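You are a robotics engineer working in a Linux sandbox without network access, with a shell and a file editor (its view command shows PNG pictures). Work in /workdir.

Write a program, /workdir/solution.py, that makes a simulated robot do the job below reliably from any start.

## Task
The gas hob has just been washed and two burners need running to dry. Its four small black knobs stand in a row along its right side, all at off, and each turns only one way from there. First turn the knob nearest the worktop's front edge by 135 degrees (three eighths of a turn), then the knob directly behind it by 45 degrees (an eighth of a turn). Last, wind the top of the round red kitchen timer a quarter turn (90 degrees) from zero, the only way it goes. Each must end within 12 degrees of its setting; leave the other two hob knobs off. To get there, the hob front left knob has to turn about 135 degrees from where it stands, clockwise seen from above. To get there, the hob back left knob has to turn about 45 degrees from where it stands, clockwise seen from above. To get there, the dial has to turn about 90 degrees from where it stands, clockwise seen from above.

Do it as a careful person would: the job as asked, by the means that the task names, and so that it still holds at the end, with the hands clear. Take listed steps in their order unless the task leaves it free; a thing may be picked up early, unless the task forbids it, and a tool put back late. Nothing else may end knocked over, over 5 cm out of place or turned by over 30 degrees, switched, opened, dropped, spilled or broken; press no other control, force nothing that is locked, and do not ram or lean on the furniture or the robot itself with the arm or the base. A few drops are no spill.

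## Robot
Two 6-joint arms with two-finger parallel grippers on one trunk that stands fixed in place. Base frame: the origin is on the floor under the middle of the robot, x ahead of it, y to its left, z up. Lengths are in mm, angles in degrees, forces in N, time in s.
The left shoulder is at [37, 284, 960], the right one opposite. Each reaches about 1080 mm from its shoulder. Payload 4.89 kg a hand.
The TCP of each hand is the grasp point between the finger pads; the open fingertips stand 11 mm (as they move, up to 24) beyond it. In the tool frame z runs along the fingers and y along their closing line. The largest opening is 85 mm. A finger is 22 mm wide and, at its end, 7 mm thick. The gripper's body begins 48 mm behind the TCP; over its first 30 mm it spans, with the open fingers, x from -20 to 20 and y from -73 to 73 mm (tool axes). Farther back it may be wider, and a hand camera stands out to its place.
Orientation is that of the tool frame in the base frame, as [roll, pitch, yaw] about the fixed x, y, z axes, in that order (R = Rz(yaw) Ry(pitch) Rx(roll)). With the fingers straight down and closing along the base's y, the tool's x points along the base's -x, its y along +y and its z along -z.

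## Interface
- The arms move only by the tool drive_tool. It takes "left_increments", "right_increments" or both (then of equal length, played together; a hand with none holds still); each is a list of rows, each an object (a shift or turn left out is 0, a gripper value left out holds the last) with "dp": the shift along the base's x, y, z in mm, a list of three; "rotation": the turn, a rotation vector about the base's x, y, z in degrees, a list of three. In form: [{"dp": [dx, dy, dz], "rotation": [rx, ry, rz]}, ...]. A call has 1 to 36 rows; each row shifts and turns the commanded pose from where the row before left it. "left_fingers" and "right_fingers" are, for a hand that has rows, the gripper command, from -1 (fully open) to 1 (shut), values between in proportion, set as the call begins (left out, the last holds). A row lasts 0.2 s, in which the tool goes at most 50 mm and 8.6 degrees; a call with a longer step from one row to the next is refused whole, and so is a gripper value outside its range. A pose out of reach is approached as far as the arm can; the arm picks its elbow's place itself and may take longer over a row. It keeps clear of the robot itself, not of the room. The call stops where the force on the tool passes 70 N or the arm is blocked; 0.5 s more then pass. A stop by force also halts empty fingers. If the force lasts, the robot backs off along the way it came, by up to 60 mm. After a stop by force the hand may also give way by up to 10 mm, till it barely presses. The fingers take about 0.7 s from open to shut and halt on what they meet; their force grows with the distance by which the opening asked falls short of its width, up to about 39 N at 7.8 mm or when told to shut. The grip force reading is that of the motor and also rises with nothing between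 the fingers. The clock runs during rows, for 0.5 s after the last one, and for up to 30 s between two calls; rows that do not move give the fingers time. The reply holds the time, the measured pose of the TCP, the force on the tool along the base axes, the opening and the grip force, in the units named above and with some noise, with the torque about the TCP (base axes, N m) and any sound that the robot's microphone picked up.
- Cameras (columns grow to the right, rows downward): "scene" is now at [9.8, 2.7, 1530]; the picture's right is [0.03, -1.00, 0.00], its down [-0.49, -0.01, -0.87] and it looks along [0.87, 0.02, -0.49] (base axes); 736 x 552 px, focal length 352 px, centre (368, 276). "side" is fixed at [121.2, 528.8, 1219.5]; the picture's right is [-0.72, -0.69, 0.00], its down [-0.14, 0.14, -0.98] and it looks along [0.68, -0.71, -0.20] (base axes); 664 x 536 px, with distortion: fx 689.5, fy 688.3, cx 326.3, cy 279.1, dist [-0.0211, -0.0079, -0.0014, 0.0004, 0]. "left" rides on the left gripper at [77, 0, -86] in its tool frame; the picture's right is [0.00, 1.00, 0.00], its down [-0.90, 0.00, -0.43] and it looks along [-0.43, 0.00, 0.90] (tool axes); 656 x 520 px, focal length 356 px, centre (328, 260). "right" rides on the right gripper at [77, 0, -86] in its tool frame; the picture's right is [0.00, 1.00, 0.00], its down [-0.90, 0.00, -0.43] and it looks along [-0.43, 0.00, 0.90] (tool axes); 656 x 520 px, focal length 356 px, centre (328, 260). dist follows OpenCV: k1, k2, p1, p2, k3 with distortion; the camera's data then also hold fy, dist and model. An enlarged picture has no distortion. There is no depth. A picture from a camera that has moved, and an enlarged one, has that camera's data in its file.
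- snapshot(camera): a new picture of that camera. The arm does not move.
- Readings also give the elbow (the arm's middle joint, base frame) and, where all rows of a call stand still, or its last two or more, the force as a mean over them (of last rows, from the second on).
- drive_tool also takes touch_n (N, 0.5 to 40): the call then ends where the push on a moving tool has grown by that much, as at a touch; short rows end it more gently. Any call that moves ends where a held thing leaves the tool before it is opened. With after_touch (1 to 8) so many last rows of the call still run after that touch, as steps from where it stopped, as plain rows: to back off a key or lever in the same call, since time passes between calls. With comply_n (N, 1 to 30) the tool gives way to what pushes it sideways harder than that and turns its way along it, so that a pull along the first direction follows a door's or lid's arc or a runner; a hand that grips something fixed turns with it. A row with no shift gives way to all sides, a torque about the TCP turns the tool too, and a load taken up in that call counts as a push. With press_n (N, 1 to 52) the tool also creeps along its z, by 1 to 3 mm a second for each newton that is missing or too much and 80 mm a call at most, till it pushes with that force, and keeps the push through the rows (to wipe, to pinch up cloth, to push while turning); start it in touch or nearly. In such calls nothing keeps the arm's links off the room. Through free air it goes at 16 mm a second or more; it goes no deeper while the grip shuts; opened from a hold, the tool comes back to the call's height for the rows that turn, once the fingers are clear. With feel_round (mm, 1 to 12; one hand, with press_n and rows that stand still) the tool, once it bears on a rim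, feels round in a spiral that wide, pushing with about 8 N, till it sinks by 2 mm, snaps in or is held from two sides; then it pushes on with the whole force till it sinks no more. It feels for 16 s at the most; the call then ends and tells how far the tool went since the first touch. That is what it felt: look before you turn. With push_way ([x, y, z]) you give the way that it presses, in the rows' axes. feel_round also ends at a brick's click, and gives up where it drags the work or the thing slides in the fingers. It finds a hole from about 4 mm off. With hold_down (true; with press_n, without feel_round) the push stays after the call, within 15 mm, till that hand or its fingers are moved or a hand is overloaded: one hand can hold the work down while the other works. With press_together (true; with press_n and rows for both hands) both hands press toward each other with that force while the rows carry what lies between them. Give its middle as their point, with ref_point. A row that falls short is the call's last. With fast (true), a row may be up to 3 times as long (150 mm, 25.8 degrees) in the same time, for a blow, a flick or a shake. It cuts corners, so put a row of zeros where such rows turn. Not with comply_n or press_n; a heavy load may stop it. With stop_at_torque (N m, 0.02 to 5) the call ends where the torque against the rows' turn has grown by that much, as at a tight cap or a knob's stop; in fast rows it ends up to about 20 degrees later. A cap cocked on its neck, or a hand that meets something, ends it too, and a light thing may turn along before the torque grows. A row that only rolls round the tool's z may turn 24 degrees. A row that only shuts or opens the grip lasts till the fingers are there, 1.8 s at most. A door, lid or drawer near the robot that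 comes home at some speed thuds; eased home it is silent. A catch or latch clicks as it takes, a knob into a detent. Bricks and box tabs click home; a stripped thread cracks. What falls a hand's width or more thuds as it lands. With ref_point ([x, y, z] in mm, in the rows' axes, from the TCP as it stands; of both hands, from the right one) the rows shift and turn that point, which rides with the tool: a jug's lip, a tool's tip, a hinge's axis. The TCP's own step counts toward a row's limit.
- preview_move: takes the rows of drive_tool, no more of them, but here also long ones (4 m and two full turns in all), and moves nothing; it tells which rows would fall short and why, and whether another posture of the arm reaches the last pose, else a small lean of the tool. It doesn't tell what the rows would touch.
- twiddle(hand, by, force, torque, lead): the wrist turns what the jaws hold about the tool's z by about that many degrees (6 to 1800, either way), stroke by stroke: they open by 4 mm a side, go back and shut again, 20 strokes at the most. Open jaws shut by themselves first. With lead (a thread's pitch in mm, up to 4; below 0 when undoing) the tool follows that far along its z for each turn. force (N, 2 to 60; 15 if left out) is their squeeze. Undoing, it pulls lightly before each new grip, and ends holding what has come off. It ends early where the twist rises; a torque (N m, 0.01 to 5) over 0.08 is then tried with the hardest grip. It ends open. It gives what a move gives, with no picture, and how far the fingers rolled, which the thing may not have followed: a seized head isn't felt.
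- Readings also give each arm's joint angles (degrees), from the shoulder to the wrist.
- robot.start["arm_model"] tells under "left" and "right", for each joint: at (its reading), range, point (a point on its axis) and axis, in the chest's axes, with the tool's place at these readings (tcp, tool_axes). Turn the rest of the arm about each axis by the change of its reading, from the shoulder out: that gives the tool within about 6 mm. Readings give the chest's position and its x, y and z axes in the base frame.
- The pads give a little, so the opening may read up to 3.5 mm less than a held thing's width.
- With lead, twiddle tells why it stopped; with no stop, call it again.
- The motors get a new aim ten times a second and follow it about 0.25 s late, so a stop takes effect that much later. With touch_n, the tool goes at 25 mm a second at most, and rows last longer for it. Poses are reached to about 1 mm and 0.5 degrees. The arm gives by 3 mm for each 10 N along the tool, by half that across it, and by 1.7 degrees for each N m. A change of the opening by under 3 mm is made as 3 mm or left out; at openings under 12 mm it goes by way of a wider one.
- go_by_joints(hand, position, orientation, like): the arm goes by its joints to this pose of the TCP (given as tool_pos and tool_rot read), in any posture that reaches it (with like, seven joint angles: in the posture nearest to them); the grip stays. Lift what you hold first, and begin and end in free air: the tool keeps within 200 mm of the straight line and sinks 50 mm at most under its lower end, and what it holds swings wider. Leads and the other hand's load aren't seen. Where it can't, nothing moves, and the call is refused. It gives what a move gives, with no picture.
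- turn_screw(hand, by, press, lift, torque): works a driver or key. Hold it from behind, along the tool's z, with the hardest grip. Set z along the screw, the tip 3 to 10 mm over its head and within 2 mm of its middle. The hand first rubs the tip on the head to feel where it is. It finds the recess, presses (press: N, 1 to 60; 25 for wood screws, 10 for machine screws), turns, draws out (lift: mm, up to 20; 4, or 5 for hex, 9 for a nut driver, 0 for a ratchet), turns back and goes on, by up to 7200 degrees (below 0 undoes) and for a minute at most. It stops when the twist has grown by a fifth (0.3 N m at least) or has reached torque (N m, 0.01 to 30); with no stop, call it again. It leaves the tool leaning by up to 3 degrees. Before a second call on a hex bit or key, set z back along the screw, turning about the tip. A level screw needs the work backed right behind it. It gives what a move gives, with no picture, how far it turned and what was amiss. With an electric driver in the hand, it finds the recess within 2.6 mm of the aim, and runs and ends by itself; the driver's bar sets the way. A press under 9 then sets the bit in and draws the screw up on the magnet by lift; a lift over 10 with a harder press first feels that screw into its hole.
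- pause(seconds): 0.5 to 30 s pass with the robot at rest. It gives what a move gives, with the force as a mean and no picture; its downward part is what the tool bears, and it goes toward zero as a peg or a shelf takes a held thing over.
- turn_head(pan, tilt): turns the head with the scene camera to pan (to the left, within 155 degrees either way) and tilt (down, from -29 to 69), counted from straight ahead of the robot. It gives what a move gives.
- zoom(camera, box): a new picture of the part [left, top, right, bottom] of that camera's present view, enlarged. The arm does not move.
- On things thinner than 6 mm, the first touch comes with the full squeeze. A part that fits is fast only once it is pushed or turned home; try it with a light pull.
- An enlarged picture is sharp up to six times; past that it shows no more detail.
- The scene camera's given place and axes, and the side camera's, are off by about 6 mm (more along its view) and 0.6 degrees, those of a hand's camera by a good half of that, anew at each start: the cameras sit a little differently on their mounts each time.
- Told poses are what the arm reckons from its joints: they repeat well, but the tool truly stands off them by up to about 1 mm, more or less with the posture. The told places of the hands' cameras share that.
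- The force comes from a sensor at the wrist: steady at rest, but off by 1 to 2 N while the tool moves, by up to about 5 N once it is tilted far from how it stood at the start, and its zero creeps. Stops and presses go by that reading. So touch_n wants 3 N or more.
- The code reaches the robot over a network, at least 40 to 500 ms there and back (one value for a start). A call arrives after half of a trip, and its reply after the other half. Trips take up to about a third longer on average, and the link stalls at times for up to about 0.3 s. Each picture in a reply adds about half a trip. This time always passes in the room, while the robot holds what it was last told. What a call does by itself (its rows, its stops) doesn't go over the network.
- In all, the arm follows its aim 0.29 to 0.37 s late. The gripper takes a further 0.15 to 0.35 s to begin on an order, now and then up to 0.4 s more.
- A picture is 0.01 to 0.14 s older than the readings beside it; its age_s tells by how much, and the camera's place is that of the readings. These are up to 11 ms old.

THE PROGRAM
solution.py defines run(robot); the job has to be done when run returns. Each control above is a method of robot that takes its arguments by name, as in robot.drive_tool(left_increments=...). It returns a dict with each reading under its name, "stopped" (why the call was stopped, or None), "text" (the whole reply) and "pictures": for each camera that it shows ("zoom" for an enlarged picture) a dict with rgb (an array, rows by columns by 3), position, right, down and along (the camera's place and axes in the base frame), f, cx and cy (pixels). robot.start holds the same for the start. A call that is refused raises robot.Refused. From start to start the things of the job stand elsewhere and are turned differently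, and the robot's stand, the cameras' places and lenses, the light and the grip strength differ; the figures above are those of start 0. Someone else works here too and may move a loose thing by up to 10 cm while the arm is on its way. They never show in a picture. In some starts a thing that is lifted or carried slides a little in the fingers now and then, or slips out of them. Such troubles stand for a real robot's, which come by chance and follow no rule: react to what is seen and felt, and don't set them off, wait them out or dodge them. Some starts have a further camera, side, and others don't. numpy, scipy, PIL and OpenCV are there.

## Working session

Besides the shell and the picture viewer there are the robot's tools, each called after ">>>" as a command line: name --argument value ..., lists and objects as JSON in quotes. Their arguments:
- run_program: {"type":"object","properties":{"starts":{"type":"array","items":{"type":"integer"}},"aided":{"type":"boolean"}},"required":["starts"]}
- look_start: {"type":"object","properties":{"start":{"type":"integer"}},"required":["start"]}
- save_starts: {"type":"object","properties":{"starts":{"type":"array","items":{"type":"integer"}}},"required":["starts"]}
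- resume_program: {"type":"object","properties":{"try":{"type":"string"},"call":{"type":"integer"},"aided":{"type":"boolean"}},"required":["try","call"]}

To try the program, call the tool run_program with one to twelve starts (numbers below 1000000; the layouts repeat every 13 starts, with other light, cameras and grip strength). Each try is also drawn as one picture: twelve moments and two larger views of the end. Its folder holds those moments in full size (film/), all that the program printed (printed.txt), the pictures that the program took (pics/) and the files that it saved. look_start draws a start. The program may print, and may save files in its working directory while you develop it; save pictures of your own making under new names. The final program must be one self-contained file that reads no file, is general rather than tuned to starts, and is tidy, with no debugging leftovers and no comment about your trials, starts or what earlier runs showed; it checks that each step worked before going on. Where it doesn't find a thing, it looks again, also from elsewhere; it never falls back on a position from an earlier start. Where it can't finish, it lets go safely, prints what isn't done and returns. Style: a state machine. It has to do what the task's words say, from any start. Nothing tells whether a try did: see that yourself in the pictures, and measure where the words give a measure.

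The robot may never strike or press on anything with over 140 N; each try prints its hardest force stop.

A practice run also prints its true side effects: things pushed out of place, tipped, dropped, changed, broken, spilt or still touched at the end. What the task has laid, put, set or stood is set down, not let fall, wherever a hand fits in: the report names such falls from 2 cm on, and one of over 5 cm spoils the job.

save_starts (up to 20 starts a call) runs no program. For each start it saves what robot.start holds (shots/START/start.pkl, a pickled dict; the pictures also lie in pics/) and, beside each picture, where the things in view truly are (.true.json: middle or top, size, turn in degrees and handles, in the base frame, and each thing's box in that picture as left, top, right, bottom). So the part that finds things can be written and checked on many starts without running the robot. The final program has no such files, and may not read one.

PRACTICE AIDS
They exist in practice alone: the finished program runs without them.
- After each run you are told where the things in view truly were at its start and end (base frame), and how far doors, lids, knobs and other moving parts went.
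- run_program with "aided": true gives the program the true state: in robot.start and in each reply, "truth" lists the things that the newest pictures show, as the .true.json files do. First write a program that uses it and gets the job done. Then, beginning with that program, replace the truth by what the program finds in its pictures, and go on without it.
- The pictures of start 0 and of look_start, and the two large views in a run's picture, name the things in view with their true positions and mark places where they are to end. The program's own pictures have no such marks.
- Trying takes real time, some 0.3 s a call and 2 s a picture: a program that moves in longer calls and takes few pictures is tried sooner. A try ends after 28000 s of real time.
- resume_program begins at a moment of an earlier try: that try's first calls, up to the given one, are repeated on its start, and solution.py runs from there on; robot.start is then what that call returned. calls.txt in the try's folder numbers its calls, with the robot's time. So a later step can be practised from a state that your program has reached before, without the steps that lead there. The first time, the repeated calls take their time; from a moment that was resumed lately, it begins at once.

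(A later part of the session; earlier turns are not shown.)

View /workdir/pics/m0.png

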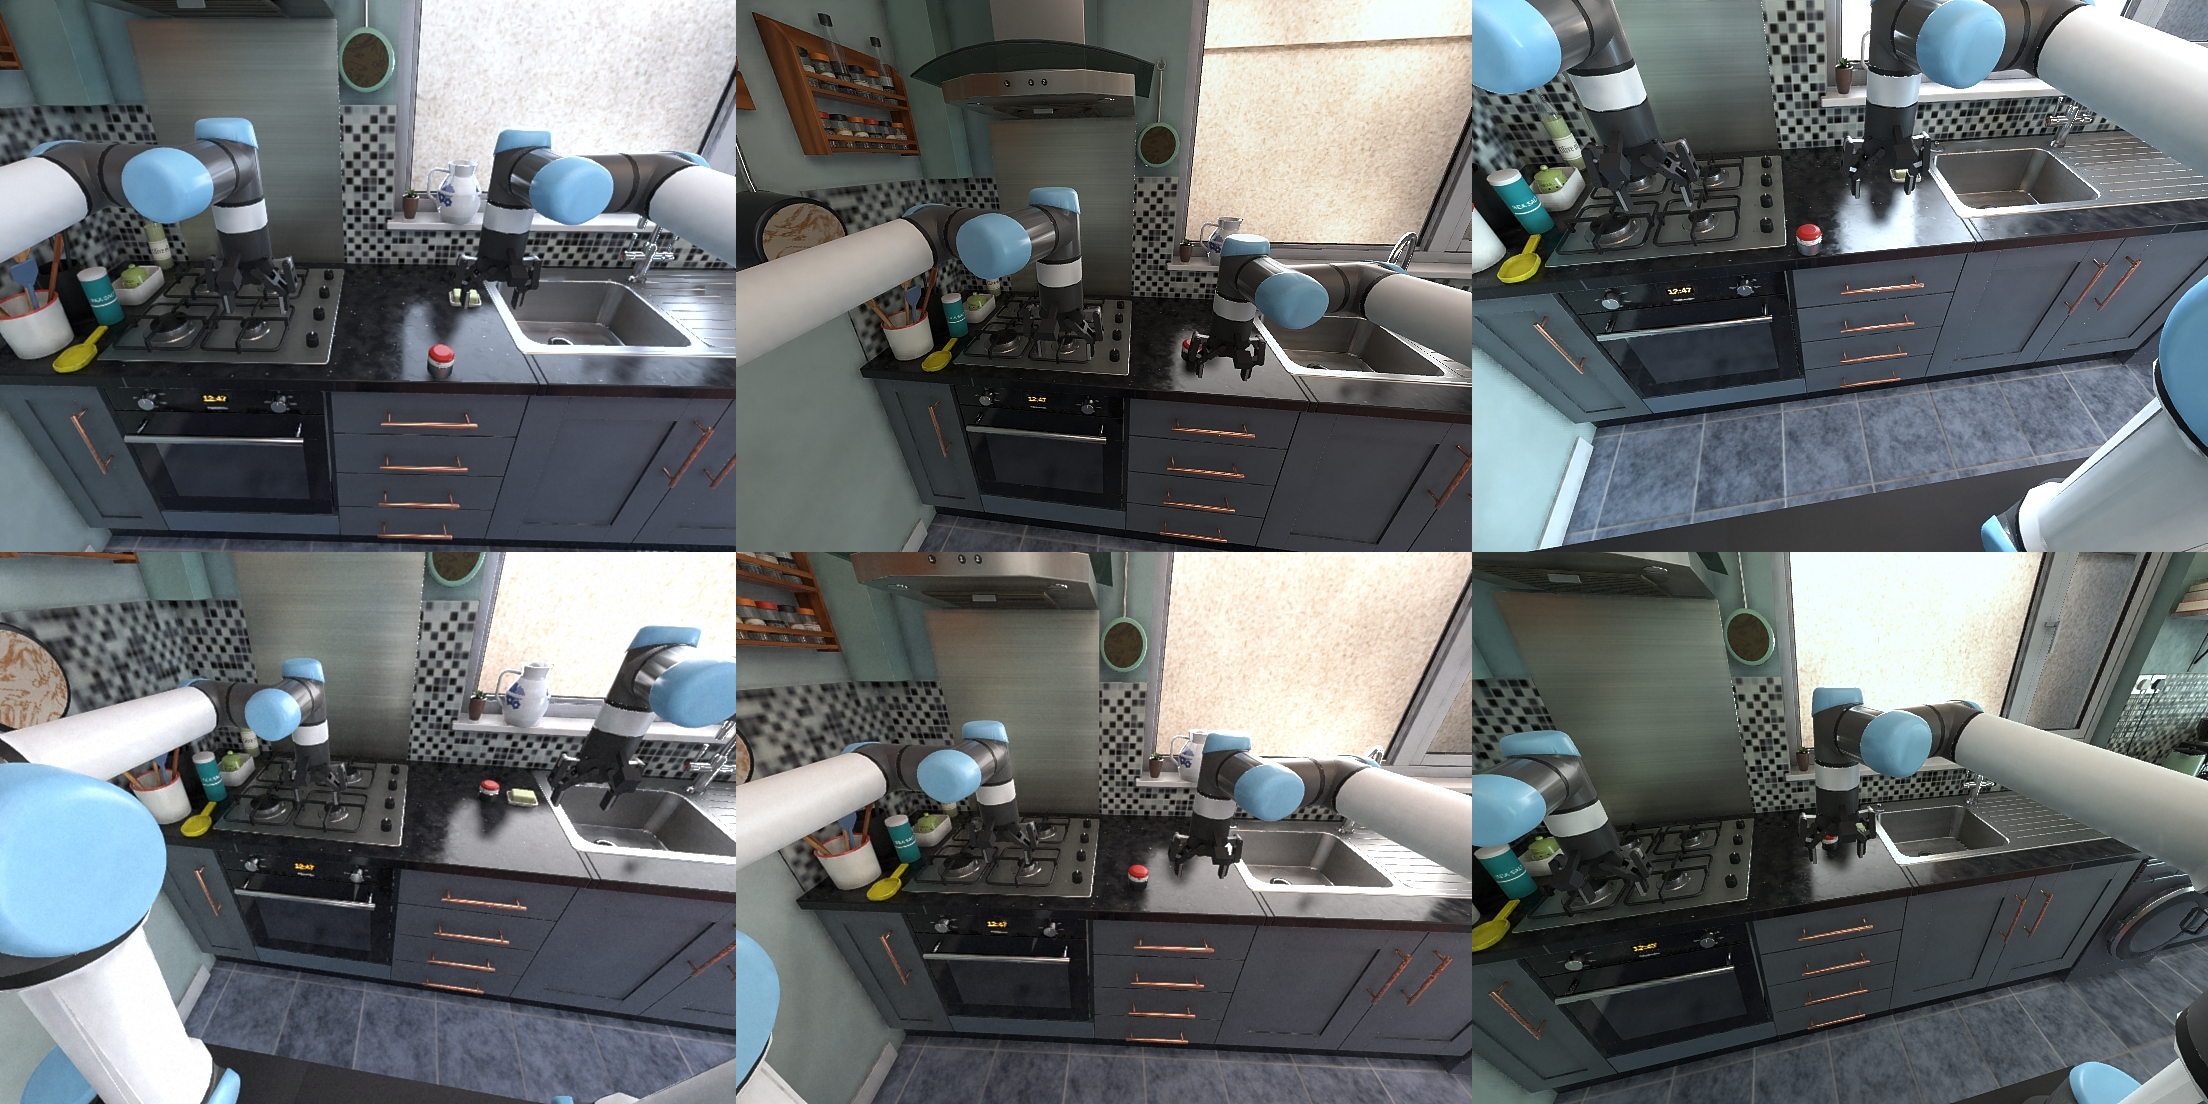

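View /workdir/pics/m1.png

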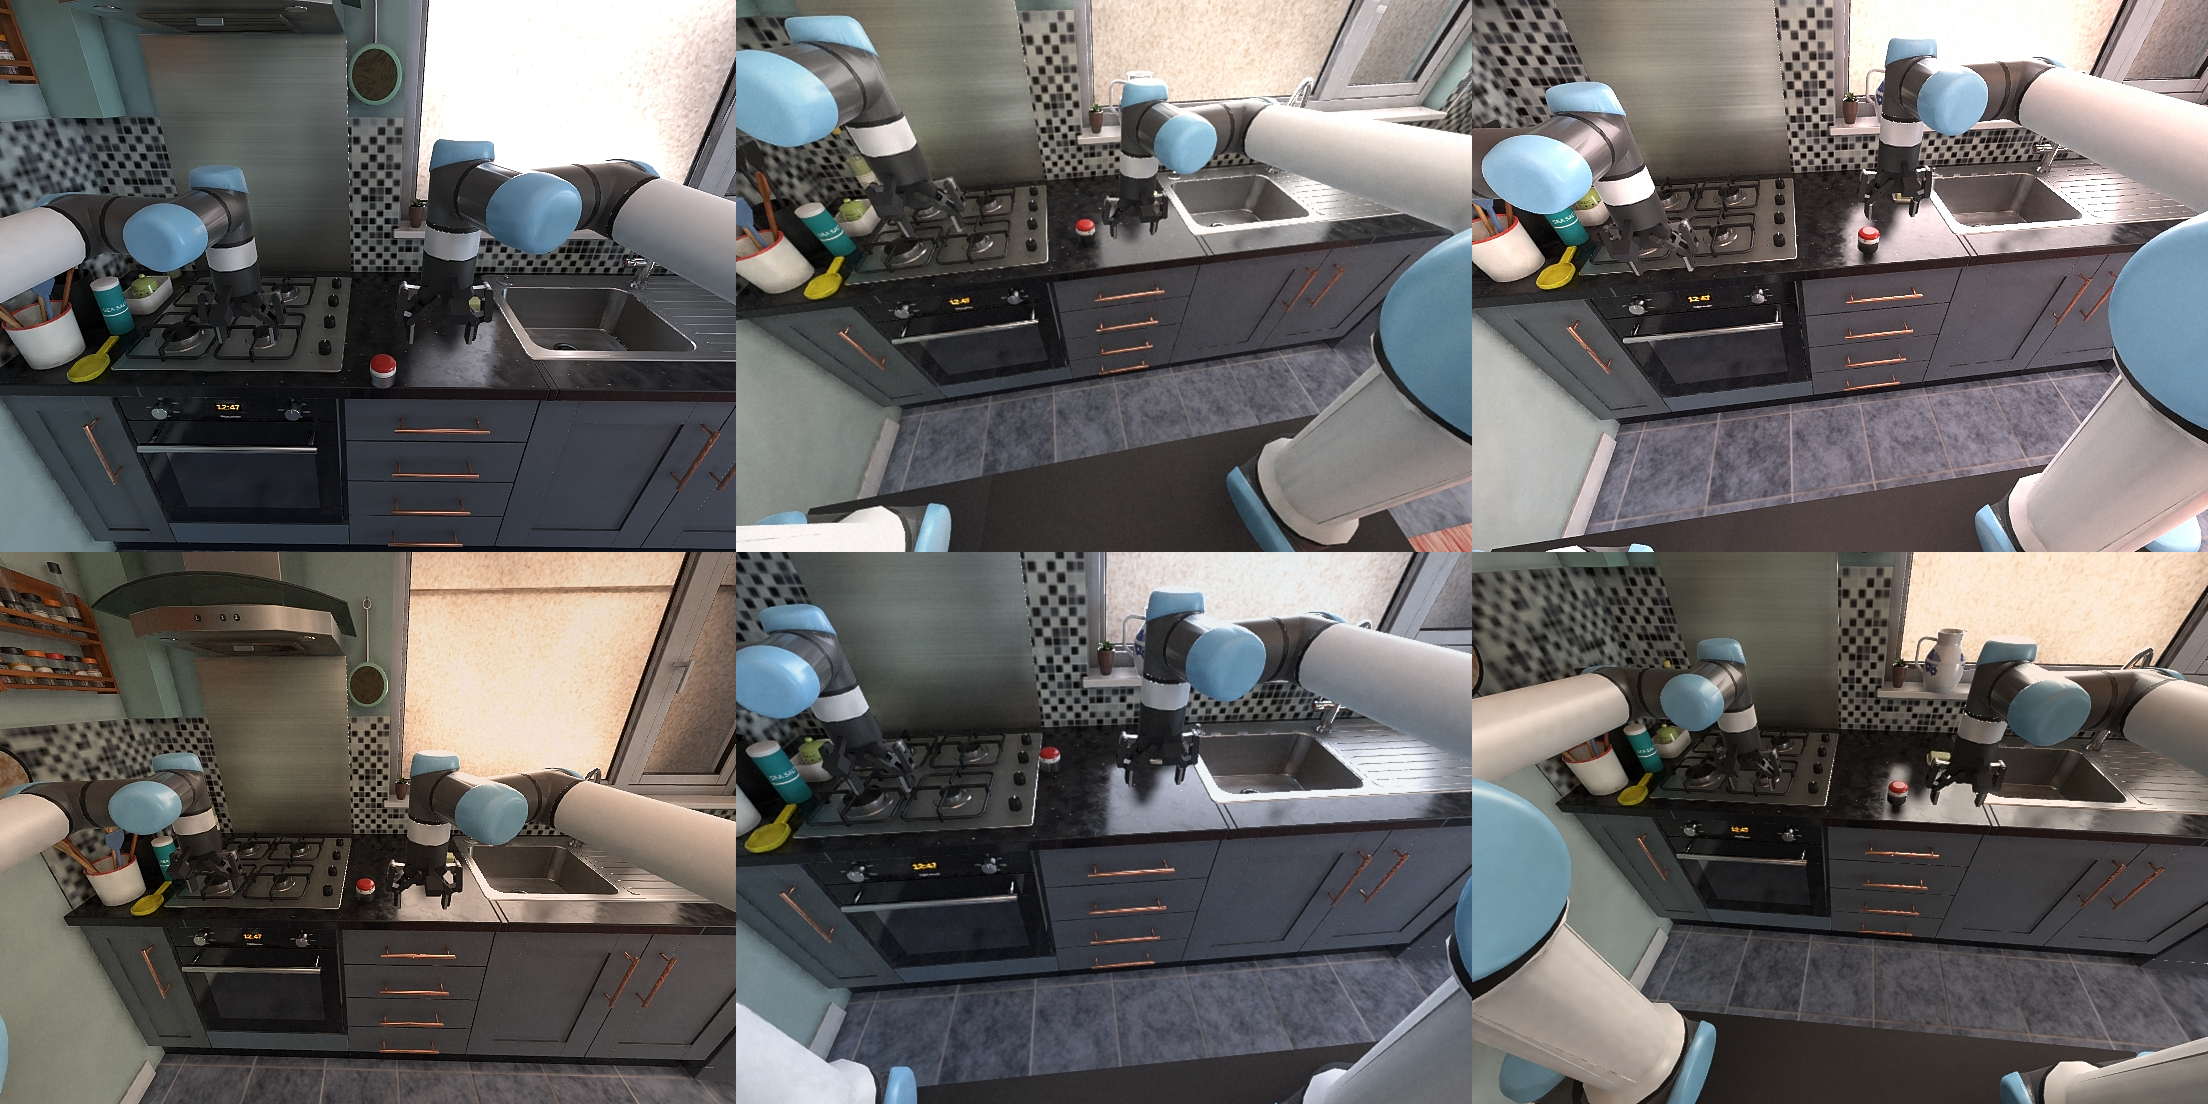

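```bash
cd /workdir; cat > solution.py <<'E'
import numpy as np
from scipy.spatial.transform import Rotation as Rot

def R_of(r,h): return Rot.from_euler('xyz', r[h+'_tool_rot'], degrees=True)
def down(yaw): return Rot.from_euler('xyz',[180,0,180+yaw],degrees=True)

class B:
    def __init__(s,robot): s.robot=robot; s.r=robot.start
    def show(s,tag,h):
        r=s.r
        print(tag,'t',r['t'],r[h+'_tool_pos'],r[h+'_tool_rot'],'F',r[h+'_contact_force'],'M',r[h+'_moment'],'w',r[h+'_grip_width'],r[h+'_grip_force'],'J',r[h+'_joint angles'],r['stopped'],list(r.get('pictures',{})))
        print('    ',[(t['name'],t.get('now'),t.get('yaw'),t['centre']) for t in r.get('truth',[]) if 'oven' not in t['name']])
    def move(s,h,p=None,R=None,f=None,step=45,ang=8,extra=0,**kw):
        p0=np.array(s.r[h+'_tool_pos']); d=np.zeros(3) if p is None else np.array(p)-p0
        rv=np.zeros(3) if R is None else (R*R_of(s.r,h).inv()).as_rotvec(degrees=True)
        n=max(1,int(np.ceil(np.linalg.norm(d)/step)),int(np.ceil(np.linalg.norm(rv)/ang)))
        rows=[{'dp':(d/n).tolist(),'rotation':(rv/n).tolist()}]*n+[{'dp':[0,0,0]}]*extra
        a={h+'_increments':rows}
        if f is not None: a[h+'_fingers']=f
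        s.r=s.robot.drive_tool(**a,**kw); return s.r
    def turn(s,h,deg,**kw):
        n=int(np.ceil(abs(deg)/5))
        s.r=s.robot.drive_tool(**{h+'_increments':[{'rotation':[0,0,-deg/n]}]*n},**kw)

def run(robot):
    b=B(robot)
    T={t['name']:t for t in robot.start['truth']}
    k=np.array(T['hob front left knob']['centre']); d=np.array(T['dial']['centre'])
    h='left'
    b.move(h,k+[0,0,150],down(0)); b.show('above',h); print(b.r['text']); print(b.r.keys())
    r=robot.snapshot(camera='left'); print(r['text']); print(r.keys())
    b.move(h,k+[0,0,60],down(0)); b.show('above',h)
    r=robot.zoom(camera='left',box=[228,140,428,300]); print(r['text'])
    b.move(h,k+[0,0,60],down(60),f=-0.5); b.show('above',h)
    b.move(h,k+[0,0,14],down(60),touch_n=6); b.show('down',h); print(b.r['text'])
    b.move(h,f=1,extra=5); b.show('shut',h)
    for i in range(9):
        b.turn(h,15,stop_at_torque=0.8); b.show('turn',h)
        if b.r['stopped']: print(b.r['text']); break
    print(b.r['text'])
    b.move(h,f=-0.5,extra=5); b.show('open',h)
    b.move(h,k+[0,0,60]); b.show('up',h)
    b.move(h,[500,300,1150],down(0)); b.show('away',h)
    h='right'
    b.move(h,d+[0,0,150],down(0)); b.show('above',h)
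    b.move(h,d+[0,0,60],down(0)); b.show('above',h)
    r=robot.zoom(camera='right',box=[198,100,458,320])
    b.move(h,d+[-70,0,40],down(0)); b.show('above',h)
    r=robot.zoom(camera='right',box=[198,230,458,450])
    robot.zoom(camera='side',box=[335,305,445,395])
    robot.zoom(camera='scene',box=[381,315,503,407])
    b.move(h,d+[0,0,60],down(45)); b.show('above',h)
    b.move(h,d+[0,0,12],down(45),touch_n=6); b.show('down',h)
    b.move(h,f=1,extra=5); b.show('shut',h)
    robot.zoom(camera='side',box=[335,305,445,395])
    for i in range(6):
        b.turn(h,15,stop_at_torque=0.8); b.show('turn',h)
        if b.r['stopped']: print(b.r['text']); break
    b.move(h,f=-1,extra=5); b.show('open',h)
    b.move(h,d+[0,0,80]); b.show('up',h)
    robot.zoom(camera='side',box=[335,305,445,395])
    b.r=robot.pause(seconds=30)
    b.move(h,d+[0,0,100]); b.show('up',h)
E
```

```text
(no output)
```

>>> run_program --starts '[0]' --aided true

```text
start 0: the program ran to its end; ended at 87 s after 41 calls; force stops 0; side effects: none; picture: runs/002_start0/film.png
truly, at the start (base frame, mm): hob front left knob middle [750.0, 165.0, 930.0], turned to 0.0 degrees (shut 0.0, open 160.0); hob back left knob middle [870.0, 165.0, 930.0], turned to 0.0 degrees (shut 0.0, open 160.0); dial middle [667.0, -161.0, 958.0], turned to 0.0 degrees (shut 0.0, open 355.0); kitchen timer middle [667.0, -161.0, 927.0], turned 128.0 degrees; oven temperature dial middle [639.0, 240.0, 810.0], turned to 0.0 degrees (shut 0.0, open 260.0)
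truly, at the end (base frame, mm): hob front left knob middle [750.0, 165.0, 930.0], turned to 132.9 degrees (shut 0.0, open 160.0); hob back left knob middle [870.0, 165.0, 930.0], turned to 0.0 degrees (shut 0.0, open 160.0); dial middle [668.0, -163.0, 958.0], turned to 0.4 degrees (shut 0.0, open 355.0); kitchen timer middle [668.0, -163.0, 927.0], turned 38.0 degrees; top cutlery unit drawer middle [843.0, -140.0, 756.0], slid to 0.0 (shut 0.0, open 445.0); block of washing-up soap middle [980.0, -290.0, 929.0], turned 84.0 degrees; soap dish middle [980.0, -290.0, 917.0], turned 84.0 degrees; oven temperature dial middle [639.0, 240.0, 810.0], turned to 0.0 degrees (shut 0.0, open 260.0)
truly, parts that move: hob front left knob turns from 0 (shut) to 160 (open) degrees: 0 at the start, 0 to 132.9 on the way, 132.9 at the end; hob back left knob turns from 0 (shut) to 160 (open) degrees: 0 at the start, 0 to 0 on the way, 0 at the end; dial turns from 0 (shut) to 355 (open) degrees: 0 at the start, 0 to 0.4 on the way, 0.4 at the end; oven temperature dial turns from 0 (shut) to 260 (open) degrees: 0 at the start, 0 to 0 on the way, 0 at the end; hob back right knob turns from 0 (shut) to 160 (open) degrees: 0 at the start, 0 to 0 on the way, 0 at the end; hob front right knob turns from 0 (shut) to 160 (open) degrees: 0 at the start, 0 to 0 on the way, 0 at the end; top cutlery unit drawer slides from 0 (shut) to 445 (open) mm: 0 at the start, 0 to 0 on the way, 0 at the end; oven mode dial turns from 0 (shut) to 270 (open) degrees: 0 at the start, 0 to 0 on the way, 0 at the end
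one, 84.0, [980.0, -290.0, 917.0]), ('second cutlery unit drawer', 0.0, None, [843.0, -140.0, 577.0])]
turn t 51.4 [667.4, -161.6, 970.3] [-179.8, 0.2, 134.9] F [0.2, 1.0, 0.2] M [-0.08, 0.02, 0.0] w 61.6 38.1 J [11.4, 24.8, 0.0, 85.1, 109.9, 90.2, 56.5] None []
     [('hob front left knob', 132.9, None, [750.0, 165.0, 930.0]), ('hob back left knob', 0.0, None, [870.0, 165.0, 930.0]), ('dial', 0.4, None, [668.0, -163.0, 958.0]), ('kitchen timer', None, 38.0, [668.0, -163.0, 927.0]), ('top cutlery unit drawer', 0.0, None, [843.0, -140.0, 756.0]), ('block of washing-up soap', None, 84.0, [980.0, -290.0, 929.0]), ('soap dish', None, 84.0, [980.0, -290.0, 917.0]), ('second cutlery unit drawer', 0.0, None, [843.0, -140.0, 577.0])]
open t 54.0 [667.4, -161.6, 970.3] [-179.8, 0.2, 135.0] F [0.1, 0.7, 0.0] M [-0.09, 0.01, 0.01] w 85.3 0.1 J [11.4, 24.8, 0.0, 85.1, 109.9, 90.3, 56.5] None []
     [('hob front left knob', 132.9, None, [750.0, 165.0, 930.0]), ('hob back left knob', 0.0, None, [870.0, 165.0, 930.0]), ('dial', 0.4, None, [668.0, -163.0, 958.0]), ('kitchen timer', None, 38.0, [668.0, -163.0, 927.0]), ('top cutlery unit drawer', 0.0, None, [843.0, -140.0, 756.0]), ('block of washing-up soap', None, 84.0, [980.0, -290.0, 929.0]), ('soap dish', None, 84.0, [980.0, -290.0, 917.0]), ('second cutlery unit drawer', 0.0, None, [843.0, -140.0, 577.0])]
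up t 55.1 [666.8, -160.7, 1038.3] [-179.8, 0.2, 134.9] F [0.1, -0.8, -0.7] M [0.11, -0.02, 0.0] w 85.3 0.0 J [11.5, 22.3, 0.0, 78.4, 100.7, 90.3, 56.6] None []
     [('hob front left knob', 132.9, None, [750.0, 165.0, 930.0]), ('hob back left knob', 0.0, None, [870.0, 165.0, 930.0]), ('dial', 0.4, None, [668.0, -163.0, 958.0]), ('kitchen timer', None, 38.0, [668.0, -163.0, 927.0]), ('top cutlery unit drawer', 0.0, None, [843.0, -140.0, 756.0]), ('block of washing-up soap', None, 84.0, [980.0, -290.0, 929.0]), ('soap dish', None, 84.0, [980.0, -290.0, 917.0])]
up t 87.0 [666.5, -161.5, 1058.0] [-179.9, 0.2, 134.9] F [0.2, -0.8, 0.2] M [0.13, 0.01, -0.01] w 85.3 0.0 J [11.5, 21.8, 0.0, 76.3, 98.0, 90.3, 56.5] None []
     [('hob front left knob', 132.9, None, [750.0, 165.0, 930.0]), ('hob back left knob', 0.0, None, [870.0, 165.0, 930.0]), ('dial', 0.4, None, [668.0, -163.0, 958.0]), ('kitchen timer', None, 38.0, [668.0, -163.0, 927.0]), ('top cutlery unit drawer', 0.0, None, [843.0, -140.0, 756.0]), ('block of washing-up soap', None, 84.0, [980.0, -290.0, 929.0]), ('soap dish', None, 84.0, [980.0, -290.0, 917.0])]
```

```bash
cd /workdir; ls runs runs/002_start0 runs/002_start0/pics | head -150 | grep -v json | tr '\n' ' '; cat runs/002_start0/calls.txt | cut -c1-120; grep -v "^     \[" runs/002_start0/printed.txt | cut -c1-260
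```

```text
runs: 002_start0  runs/002_start0: calls.txt film film.png pics printed.txt solution.py  runs/002_start0/pics: 000_left.png 000_right.png 000_scene.png 000_side.png 002_left.png 004_zoom.png 027_zoom.png 029_zoom.png 030_zoom.png 031_zoom.png 037_zoom.png 048_zoom.png 1 1.9 s drive_tool
2 2.1 s snapshot
3 3.6 s drive_tool
4 3.7 s zoom
5 6.2 s drive_tool
6 8.8 s drive_tool
7 11.2 s drive_tool
8 12.7 s drive_tool
9 14.2 s drive_tool
10 15.6 s drive_tool
11 16.9 s drive_tool
12 18.3 s drive_tool
13 19.7 s drive_tool
14 21.0 s drive_tool
15 22.4 s drive_tool
16 23.9 s drive_tool
17 26.9 s drive_tool
18 28.0 s drive_tool
19 30.8 s drive_tool
20 32.2 s drive_tool
21 33.5 s drive_tool
22 33.7 s zoom
23 35.0 s drive_tool
24 35.1 s zoom
25 35.4 s zoom
26 35.6 s zoom
27 37.7 s drive_tool
28 40.4 s drive_tool
29 43.0 s drive_tool
30 43.1 s zoom
31 44.6 s drive_tool
32 45.9 s drive_tool
33 47.3 s drive_tool
34 48.7 s drive_tool
35 50.0 s drive_tool
36 51.4 s drive_tool
37 54.0 s drive_tool
38 55.1 s drive_tool
39 55.3 s zoom
40 86.0 s pause
41 87.0 s drive_tool
above t 1.9 [750.3, 164.5, 1080.1] [-180.0, -0.1, 180.0] F [-0.2, 0.2, -0.1] M [-0.02, -0.03, -0.01] w 85.3 0.1 J [9.8, 33.2, 0.0, 55.9, 89.0, 90.0, 9.8] None []
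t: 1.9
left_tool_pos: [750.3, 164.5, 1080.1]
left_tool_rot: [-180.0, -0.1, 180.0]
left_contact_force: [-0.2, 0.2, -0.1]
left_moment: [-0.02, -0.03, -0.01]
left_grip_width: 85.3
left_grip_force: 0.1
left_joint angles: [9.8, 33.2, 0.0, 55.9, 89.0, 90.0, 9.8]
left_elbow: [288.0, 373.0, 1315.9]
right_tool_pos: [566.9, -213.1, 1175.5]
right_tool_rot: [-180.0, 0.0, -179.9]
right_contact_force: [-0.2, -0.2, 0.2]
right_moment: [0.02, -0.03, 0.01]
right_grip_width: 85.3
right_grip_force: 0.1
right_joint angles: [8.0, 5.5, 0.0, 79.5, 85.0, 90.0, 8.0]
right_elbow: [99.1, -406.9, 1383.0]
left joints allow a turn about the tool's z of: [180.0, -160.0]
chest position: [-0.3, -0.2, 960.0]
chest axes: [[1.0, -0.0001, 0.0002], [0.0001, 1.0, 0.0001], [-0.0002, -0.0001, 1.0]]
head pan, tilt: [1.6, 29.3]
dict_keys(['stopped', 'text', 't', 'left_tool_pos', 'left_tool_rot', 'left_contact_force', 'left_moment', 'left_grip_width', 'left_grip_force', 'left_joint angles', 'left_elbow', 'right_tool_pos', 'right_tool_rot', 'right_contact_force', 'right_moment', 'right
taken
dict_keys(['stopped', 'text', 'taken', 'truth', 'pictures'])
above t 3.6 [749.6, 165.7, 990.2] [-180.0, 0.0, 180.0] F [-0.1, 0.4, 0.1] M [-0.06, 0.0, 0.0] w 85.3 0.0 J [9.7, 34.2, 0.0, 67.5, 101.7, 90.0, 9.7] None []
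3.25 times; it has an f, cx and cy of its own
above t 6.2 [749.6, 164.9, 990.4] [-180.0, 0.0, -120.0] F [-0.1, 0.5, 0.2] M [-0.06, -0.01, -0.01] w 64.5 0.1 J [9.8, 34.2, 0.0, 67.4, 101.6, 90.0, 69.8] None []
down t 8.8 [750.1, 164.8, 943.6] [-180.0, 0.0, -120.1] F [-0.4, 0.0, 0.1] M [-0.01, -0.06, 0.0] w 64.5 0.1 J [9.8, 36.0, 0.0, 71.5, 107.5, 90.0, 69.7] None []
t: 8.8
left_tool_pos: [750.1, 164.8, 943.6]
left_tool_rot: [-180.0, 0.0, -120.1]
left_contact_force: [-0.4, 0.0, 0.1]
left_moment: [-0.01, -0.06, 0.0]
left_grip_width: 64.5
left_grip_force: 0.1
left_joint angles: [9.8, 36.0, 0.0, 71.5, 107.5, 90.0, 69.7]
left_elbow: [305.0, 370.9, 1303.8]
right_tool_pos: [567.2, -212.9, 1175.2]
right_tool_rot: [-180.0, 0.0, -179.9]
right_contact_force: [-0.1, 0.7, -0.6]
right_moment: [-0.09, -0.02, 0.01]
right_grip_width: 85.3
right_grip_force: 0.1
right_joint angles: [8.0, 5.5, 0.0, 79.5, 85.0, 90.0, 8.0]
right_elbow: [99.1, -406.9, 1383.0]
left joints allow a turn about the tool's z of: [240.0, -100.0]
chest position: [-0.1, -0.1, 960.0]
chest axes: [[1.0, 0.0, 0.0], [0.0, 1.0, 0.0], [0.0, 0.0, 1.0]]
head pan, tilt: [1.6, 29.3]
shut t 11.2 [750.0, 164.9, 944.0] [179.9, 0.0, -120.3] F [-1.4, 0.8, 0.0] M [-0.25, -0.78, -0.21] w 35.1 39.0 J [9.8, 36.0, 0.0, 71.4, 107.3, 90.1, 69.5] None []
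turn t 12.7 [750.0, 164.9, 944.1] [179.9, 0.4, -135.2] F [0.2, -0.4, 4.0] M [0.39, 0.48, 0.0] w 34.8 38.6 J [9.9, 35.9, 0.0, 71.6, 107.7, 90.4, 54.7] None []
turn t 14.2 [749.9, 165.1, 944.2] [-179.9, 0.3, -150.1] F [1.0, -0.1, 4.5] M [0.5, 0.56, 0.04] w 34.8 38.6 J [9.8, 35.8, 0.0, 71.9, 108.0, 90.1, 39.7] None []
turn t 15.6 [749.9, 165.2, 944.2] [-179.9, 0.2, -164.9] F [-0.6, 1.4, 2.2] M [-0.63, -0.44, -0.05] w 34.8 39.3 J [9.8, 35.8, 0.0, 71.8, 107.8, 89.9, 24.9] None []
turn t 16.9 [749.9, 165.2, 944.2] [180.0, 0.2, 180.0] F [-0.9, 4.0, 3.8] M [-0.52, -0.1, 0.04] w 34.8 38.6 J [9.8, 35.8, 0.0, 71.8, 107.8, 90.0, 9.8] None []
turn t 18.3 [749.9, 165.3, 944.2] [179.9, 0.2, 165.1] F [-0.4, 4.4, 4.3] M [-0.59, 0.07, 0.07] w 34.8 38.8 J [9.8, 35.8, 0.0, 71.8, 107.8, 90.1, -5.1] None []
turn t 19.7 [749.9, 165.3, 944.2] [179.8, 0.1, 149.9] F [-0.9, 1.9, 3.0] M [0.71, -0.26, -0.09] w 34.8 39.2 J [9.8, 35.8, 0.0, 71.7, 107.7, 90.1, -20.3] None []
turn t 21.0 [750.0, 165.3, 944.2] [179.8, 0.0, 135.2] F [-0.4, 4.5, 4.4] M [-0.61, 0.35, 0.0] w 34.8 38.9 J [9.8, 35.9, 0.0, 71.7, 107.7, 90.2, -35.0] None []
turn t 22.4 [750.0, 165.4, 944.3] [179.7, -0.1, 120.1] F [0.0, 3.7, 2.6] M [-0.02, -0.11, 0.06] w 34.8 38.7 J [9.9, 35.9, 0.0, 71.7, 107.7, 90.2, -50.1] None []
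turn t 23.9 [750.0, 165.5, 944.5] [179.8, 0.0, 105.0] F [-1.8, 3.4, 3.2] M [0.28, -0.67, 0.08] w 34.8 39.2 J [9.8, 35.8, 0.0, 71.7, 107.7, 90.0, -65.2] None []
t: 23.9
left_tool_pos: [750.0, 165.5, 944.5]
left_tool_rot: [179.8, 0.0, 105.0]
left_contact_force: [-1.8, 3.4, 3.2]
left_moment: [0.28, -0.67, 0.08]
left_grip_width: 34.8
left_grip_force: 39.2
left_joint angles: [9.8, 35.8, 0.0, 71.7, 107.7, 90.0, -65.2]
left_elbow: [303.9, 370.8, 1305.1]
right_tool_pos: [567.1, -212.9, 1175.3]
right_tool_rot: [-180.0, 0.0, -179.9]
right_contact_force: [-0.3, 0.6, -0.5]
right_moment: [-0.07, -0.07, 0.01]
right_grip_width: 85.3
right_grip_force: 0.1
right_joint angles: [8.0, 5.5, 0.0, 79.5, 85.0, 90.0, 8.0]
right_elbow: [99.1, -406.9, 1383.0]
left joints allow a turn about the tool's z of: [110.0, -240.0]
chest position: [-0.2, 0.0, 960.0]
chest axes: [[1.0, 0.0, 0.0001], [0.0, 1.0, -0.0001], [-0.0001, 0.0001, 1.0]]
head pan, tilt: [1.6, 29.3]
open t 26.9 [749.9, 165.5, 944.5] [179.8, 0.0, 104.8] F [-0.6, 0.3, 0.6] M [-0.05, -0.09, 0.01] w 63.7 0.1 J [9.8, 35.8, 0.0, 71.8, 107.8, 90.1, -65.4] None []
up t 28.0 [750.8, 164.4, 989.8] [179.7, 0.0, 104.8] F [0.0, 0.2, -0.3] M [-0.01, -0.02, -0.01] w 63.7 0.0 J [9.9, 34.3, 0.0, 67.5, 102.0, 90.1, -65.3] None []
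away t 30.8 [498.8, 300.4, 1148.7] [-179.6, 0.5, -179.6] F [0.1, 0.8, -0.6] M [-0.1, 0.01, -0.02] w 63.7 0.2 J [-2.1, -8.1, 0.0, 96.8, 89.1, 89.5, -1.7] None []
above t 32.2 [666.5, -160.6, 1108.2] [-179.9, -0.1, -179.9] F [0.0, 0.3, 0.3] M [-0.02, -0.02, -0.01] w 85.3 0.1 J [11.4, 21.4, 0.0, 69.4, 90.6, 90.0, 11.3] None []
above t 33.5 [667.9, -161.6, 1017.8] [-180.0, 0.0, -179.9] F [0.5, 0.5, -0.2] M [-0.09, 0.06, 0.0] w 85.3 0.0 J [11.3, 23.0, 0.0, 80.5, 103.5, 90.0, 11.2] None []
above t 35.0 [596.4, -160.5, 997.4] [-180.0, 0.1, -179.9] F [0.0, -0.6, 0.3] M [0.1, -0.03, 0.03] w 85.3 0.1 J [12.8, 15.1, 0.0, 94.5, 109.7, 90.0, 12.7] None []
above t 37.7 [667.1, -160.8, 1018.0] [179.8, -0.3, -135.4] F [-0.2, -0.2, -0.2] M [0.02, -0.03, 0.01] w 85.3 0.0 J [11.4, 23.1, 0.0, 80.3, 103.0, 90.0, -33.2] None []
down t 40.4 [667.1, -161.3, 969.8] [-179.8, 0.1, -135.0] F [-0.3, 0.1, 0.4] M [-0.01, -0.04, 0.03] w 85.3 0.0 J [11.4, 24.7, 0.0, 85.4, 110.2, 90.1, -33.6] None []
shut t 43.0 [667.2, -161.4, 970.3] [-179.9, 0.1, -135.0] F [-0.5, 0.5, 0.1] M [-0.06, -0.08, 0.03] w 61.6 38.6 J [11.4, 24.7, 0.0, 85.3, 110.2, 90.0, -33.6] None []
turn t 44.6 [667.1, -161.3, 970.3] [-179.9, 0.1, -150.1] F [-0.2, -0.2, 0.3] M [0.0, 0.04, -0.01] w 61.6 38.5 J [11.4, 24.7, 0.0, 85.3, 110.1, 90.1, -18.5] None []
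turn t 45.9 [667.1, -161.3, 970.3] [-179.9, 0.1, -165.0] F [0.0, 0.8, -0.4] M [-0.03, -0.01, 0.02] w 61.6 38.6 J [11.4, 24.7, 0.0, 85.3, 110.1, 90.1, -3.5] None []
turn t 47.3 [667.2, -161.2, 970.3] [-179.9, 0.1, -179.9] F [-0.6, 0.5, -0.4] M [0.03, -0.05, 0.01] w 61.6 38.6 J [11.4, 24.7, 0.0, 85.3, 110.1, 90.2, 11.4] None []
turn t 48.7 [667.3, -161.5, 970.3] [-179.9, 0.2, 165.1] F [-0.5, 0.0, -0.2] M [0.09, -0.06, -0.01] w 61.6 38.5 J [11.4, 24.7, 0.0, 85.2, 110.0, 90.2, 26.3] None []
turn t 50.0 [667.3, -161.6, 970.3] [-179.8, 0.2, 149.9] F [-1.0, 0.1, 0.1] M [0.03, -0.06, 0.01] w 61.6 37.9 J [11.4, 24.8, 0.0, 85.2, 110.0, 90.2, 41.5] None []
turn t 51.4 [667.4, -161.6, 970.3] [-179.8, 0.2, 134.9] F [0.2, 1.0, 0.2] M [-0.08, 0.02, 0.0] w 61.6 38.1 J [11.4, 24.8, 0.0, 85.1, 109.9, 90.2, 56.5] None []
open t 54.0 [667.4, -161.6, 970.3] [-179.8, 0.2, 135.0] F [0.1, 0.7, 0.0] M [-0.09, 0.01, 0.01] w 85.3 0.1 J [11.4, 24.8, 0.0, 85.1, 109.9, 90.3, 56.5] None []
up t 55.1 [666.8, -160.7, 1038.3] [-179.8, 0.2, 134.9] F [0.1, -0.8, -0.7] M [0.11, -0.02, 0.0] w 85.3 0.0 J [11.5, 22.3, 0.0, 78.4, 100.7, 90.3, 56.6] None []
up t 87.0 [666.5, -161.5, 1058.0] [-179.9, 0.2, 134.9] F [0.2, -0.8, 0.2] M [0.13, 0.01, -0.01] w 85.3 0.0 J [11.5, 21.8, 0.0, 76.3, 98.0, 90.3, 56.5] None []
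```

View /workdir/runs/002_start0/film.png

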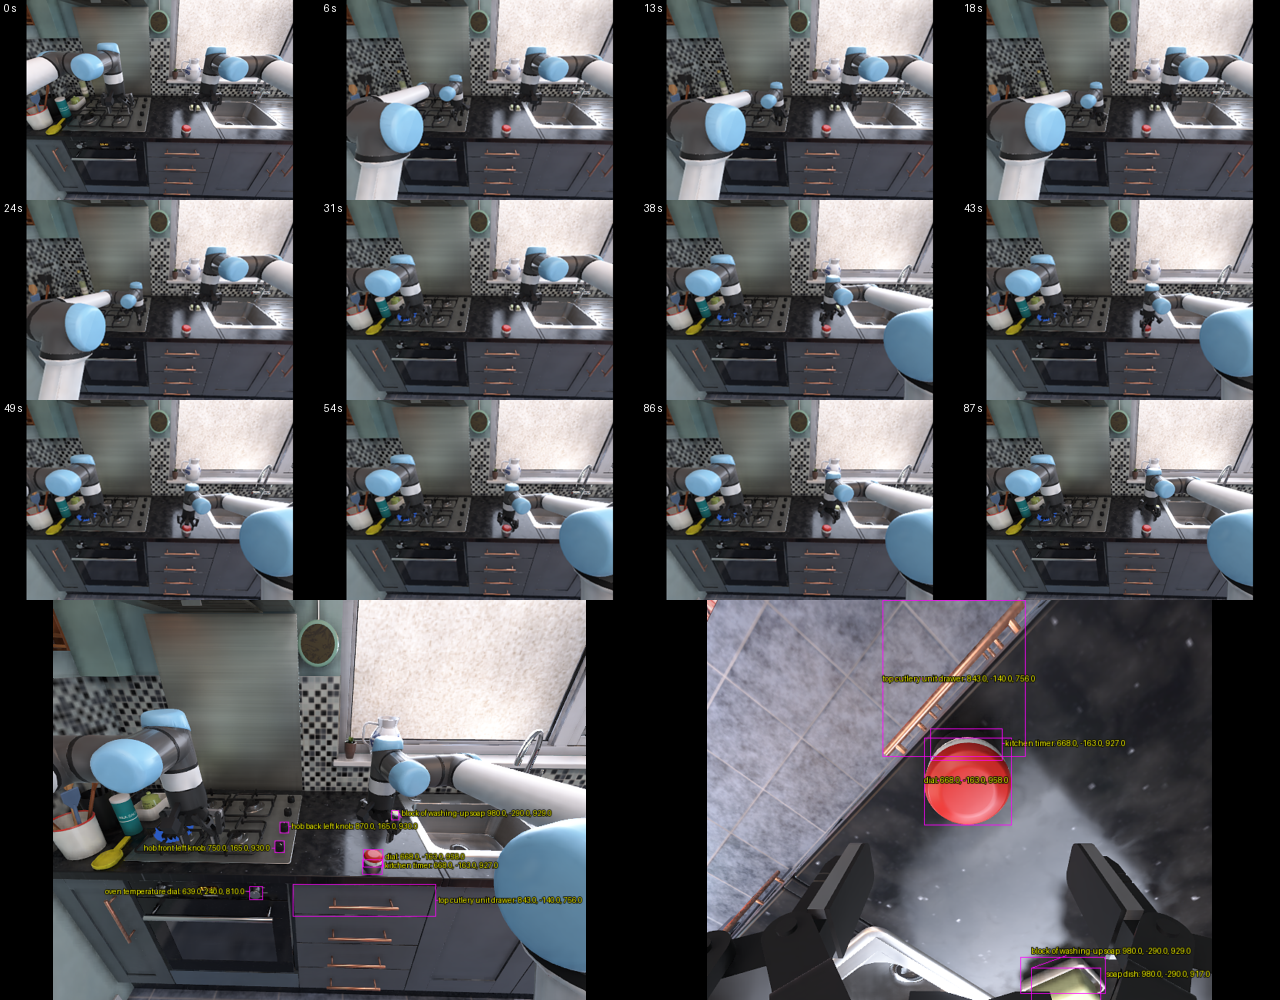

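```bash
cd /workdir; cat > mont.py <<'E'
import sys
from PIL import Image, ImageDraw
out=sys.argv[1]; cols=int(sys.argv[2]); w=int(sys.argv[3]); fs=sys.argv[4:]
ims=[Image.open(f).convert('RGB') for f in fs]
ims=[i.resize((w,round(i.height*w/i.width)),Image.LANCZOS) for i in ims]
h=max(i.height for i in ims)
W=Image.new('RGB',(w*cols,h*((len(ims)+cols-1)//cols)))
for j,i in enumerate(ims):
    ImageDraw.Draw(i).text((3,3),fs[j][-34:],fill=(255,255,0))
    W.paste(i,(w*(j%cols),h*(j//cols)))
W.save(out)
E
P=runs/002_start0/pics; python3 mont.py pics/a.png 3 656 $P/002_left.png $P/004_zoom.png $P/027_zoom.png $P/029_zoom.png $P/030_zoom.png $P/031_zoom.png $P/037_zoom.png $P/048_zoom.png; cat $P/029_zoom.json; python3 -c "
from PIL import Image; import glob
for f in sorted(glob.glob('$P/*zoom.png')): print(f, Image.open(f).size)"
```

```text
{"position": [519.2, -160.9, 1083.7], "right": [-0.0011, 1.0, -0.0009], "down": [0.9022, 0.0014, 0.4313], "along": [0.4313, -0.0003, -0.9022], "f": 841.6, "cx": 328.0, "cy": 70.9, "age_s": 0.033}runs/002_start0/pics/004_zoom.png (656, 520)
runs/002_start0/pics/027_zoom.png (656, 520)
runs/002_start0/pics/029_zoom.png (656, 520)
runs/002_start0/pics/030_zoom.png (664, 536)
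runs/002_start0/pics/031_zoom.png (736, 552)
runs/002_start0/pics/037_zoom.png (664, 536)
runs/002_start0/pics/048_zoom.png (664, 536)
```

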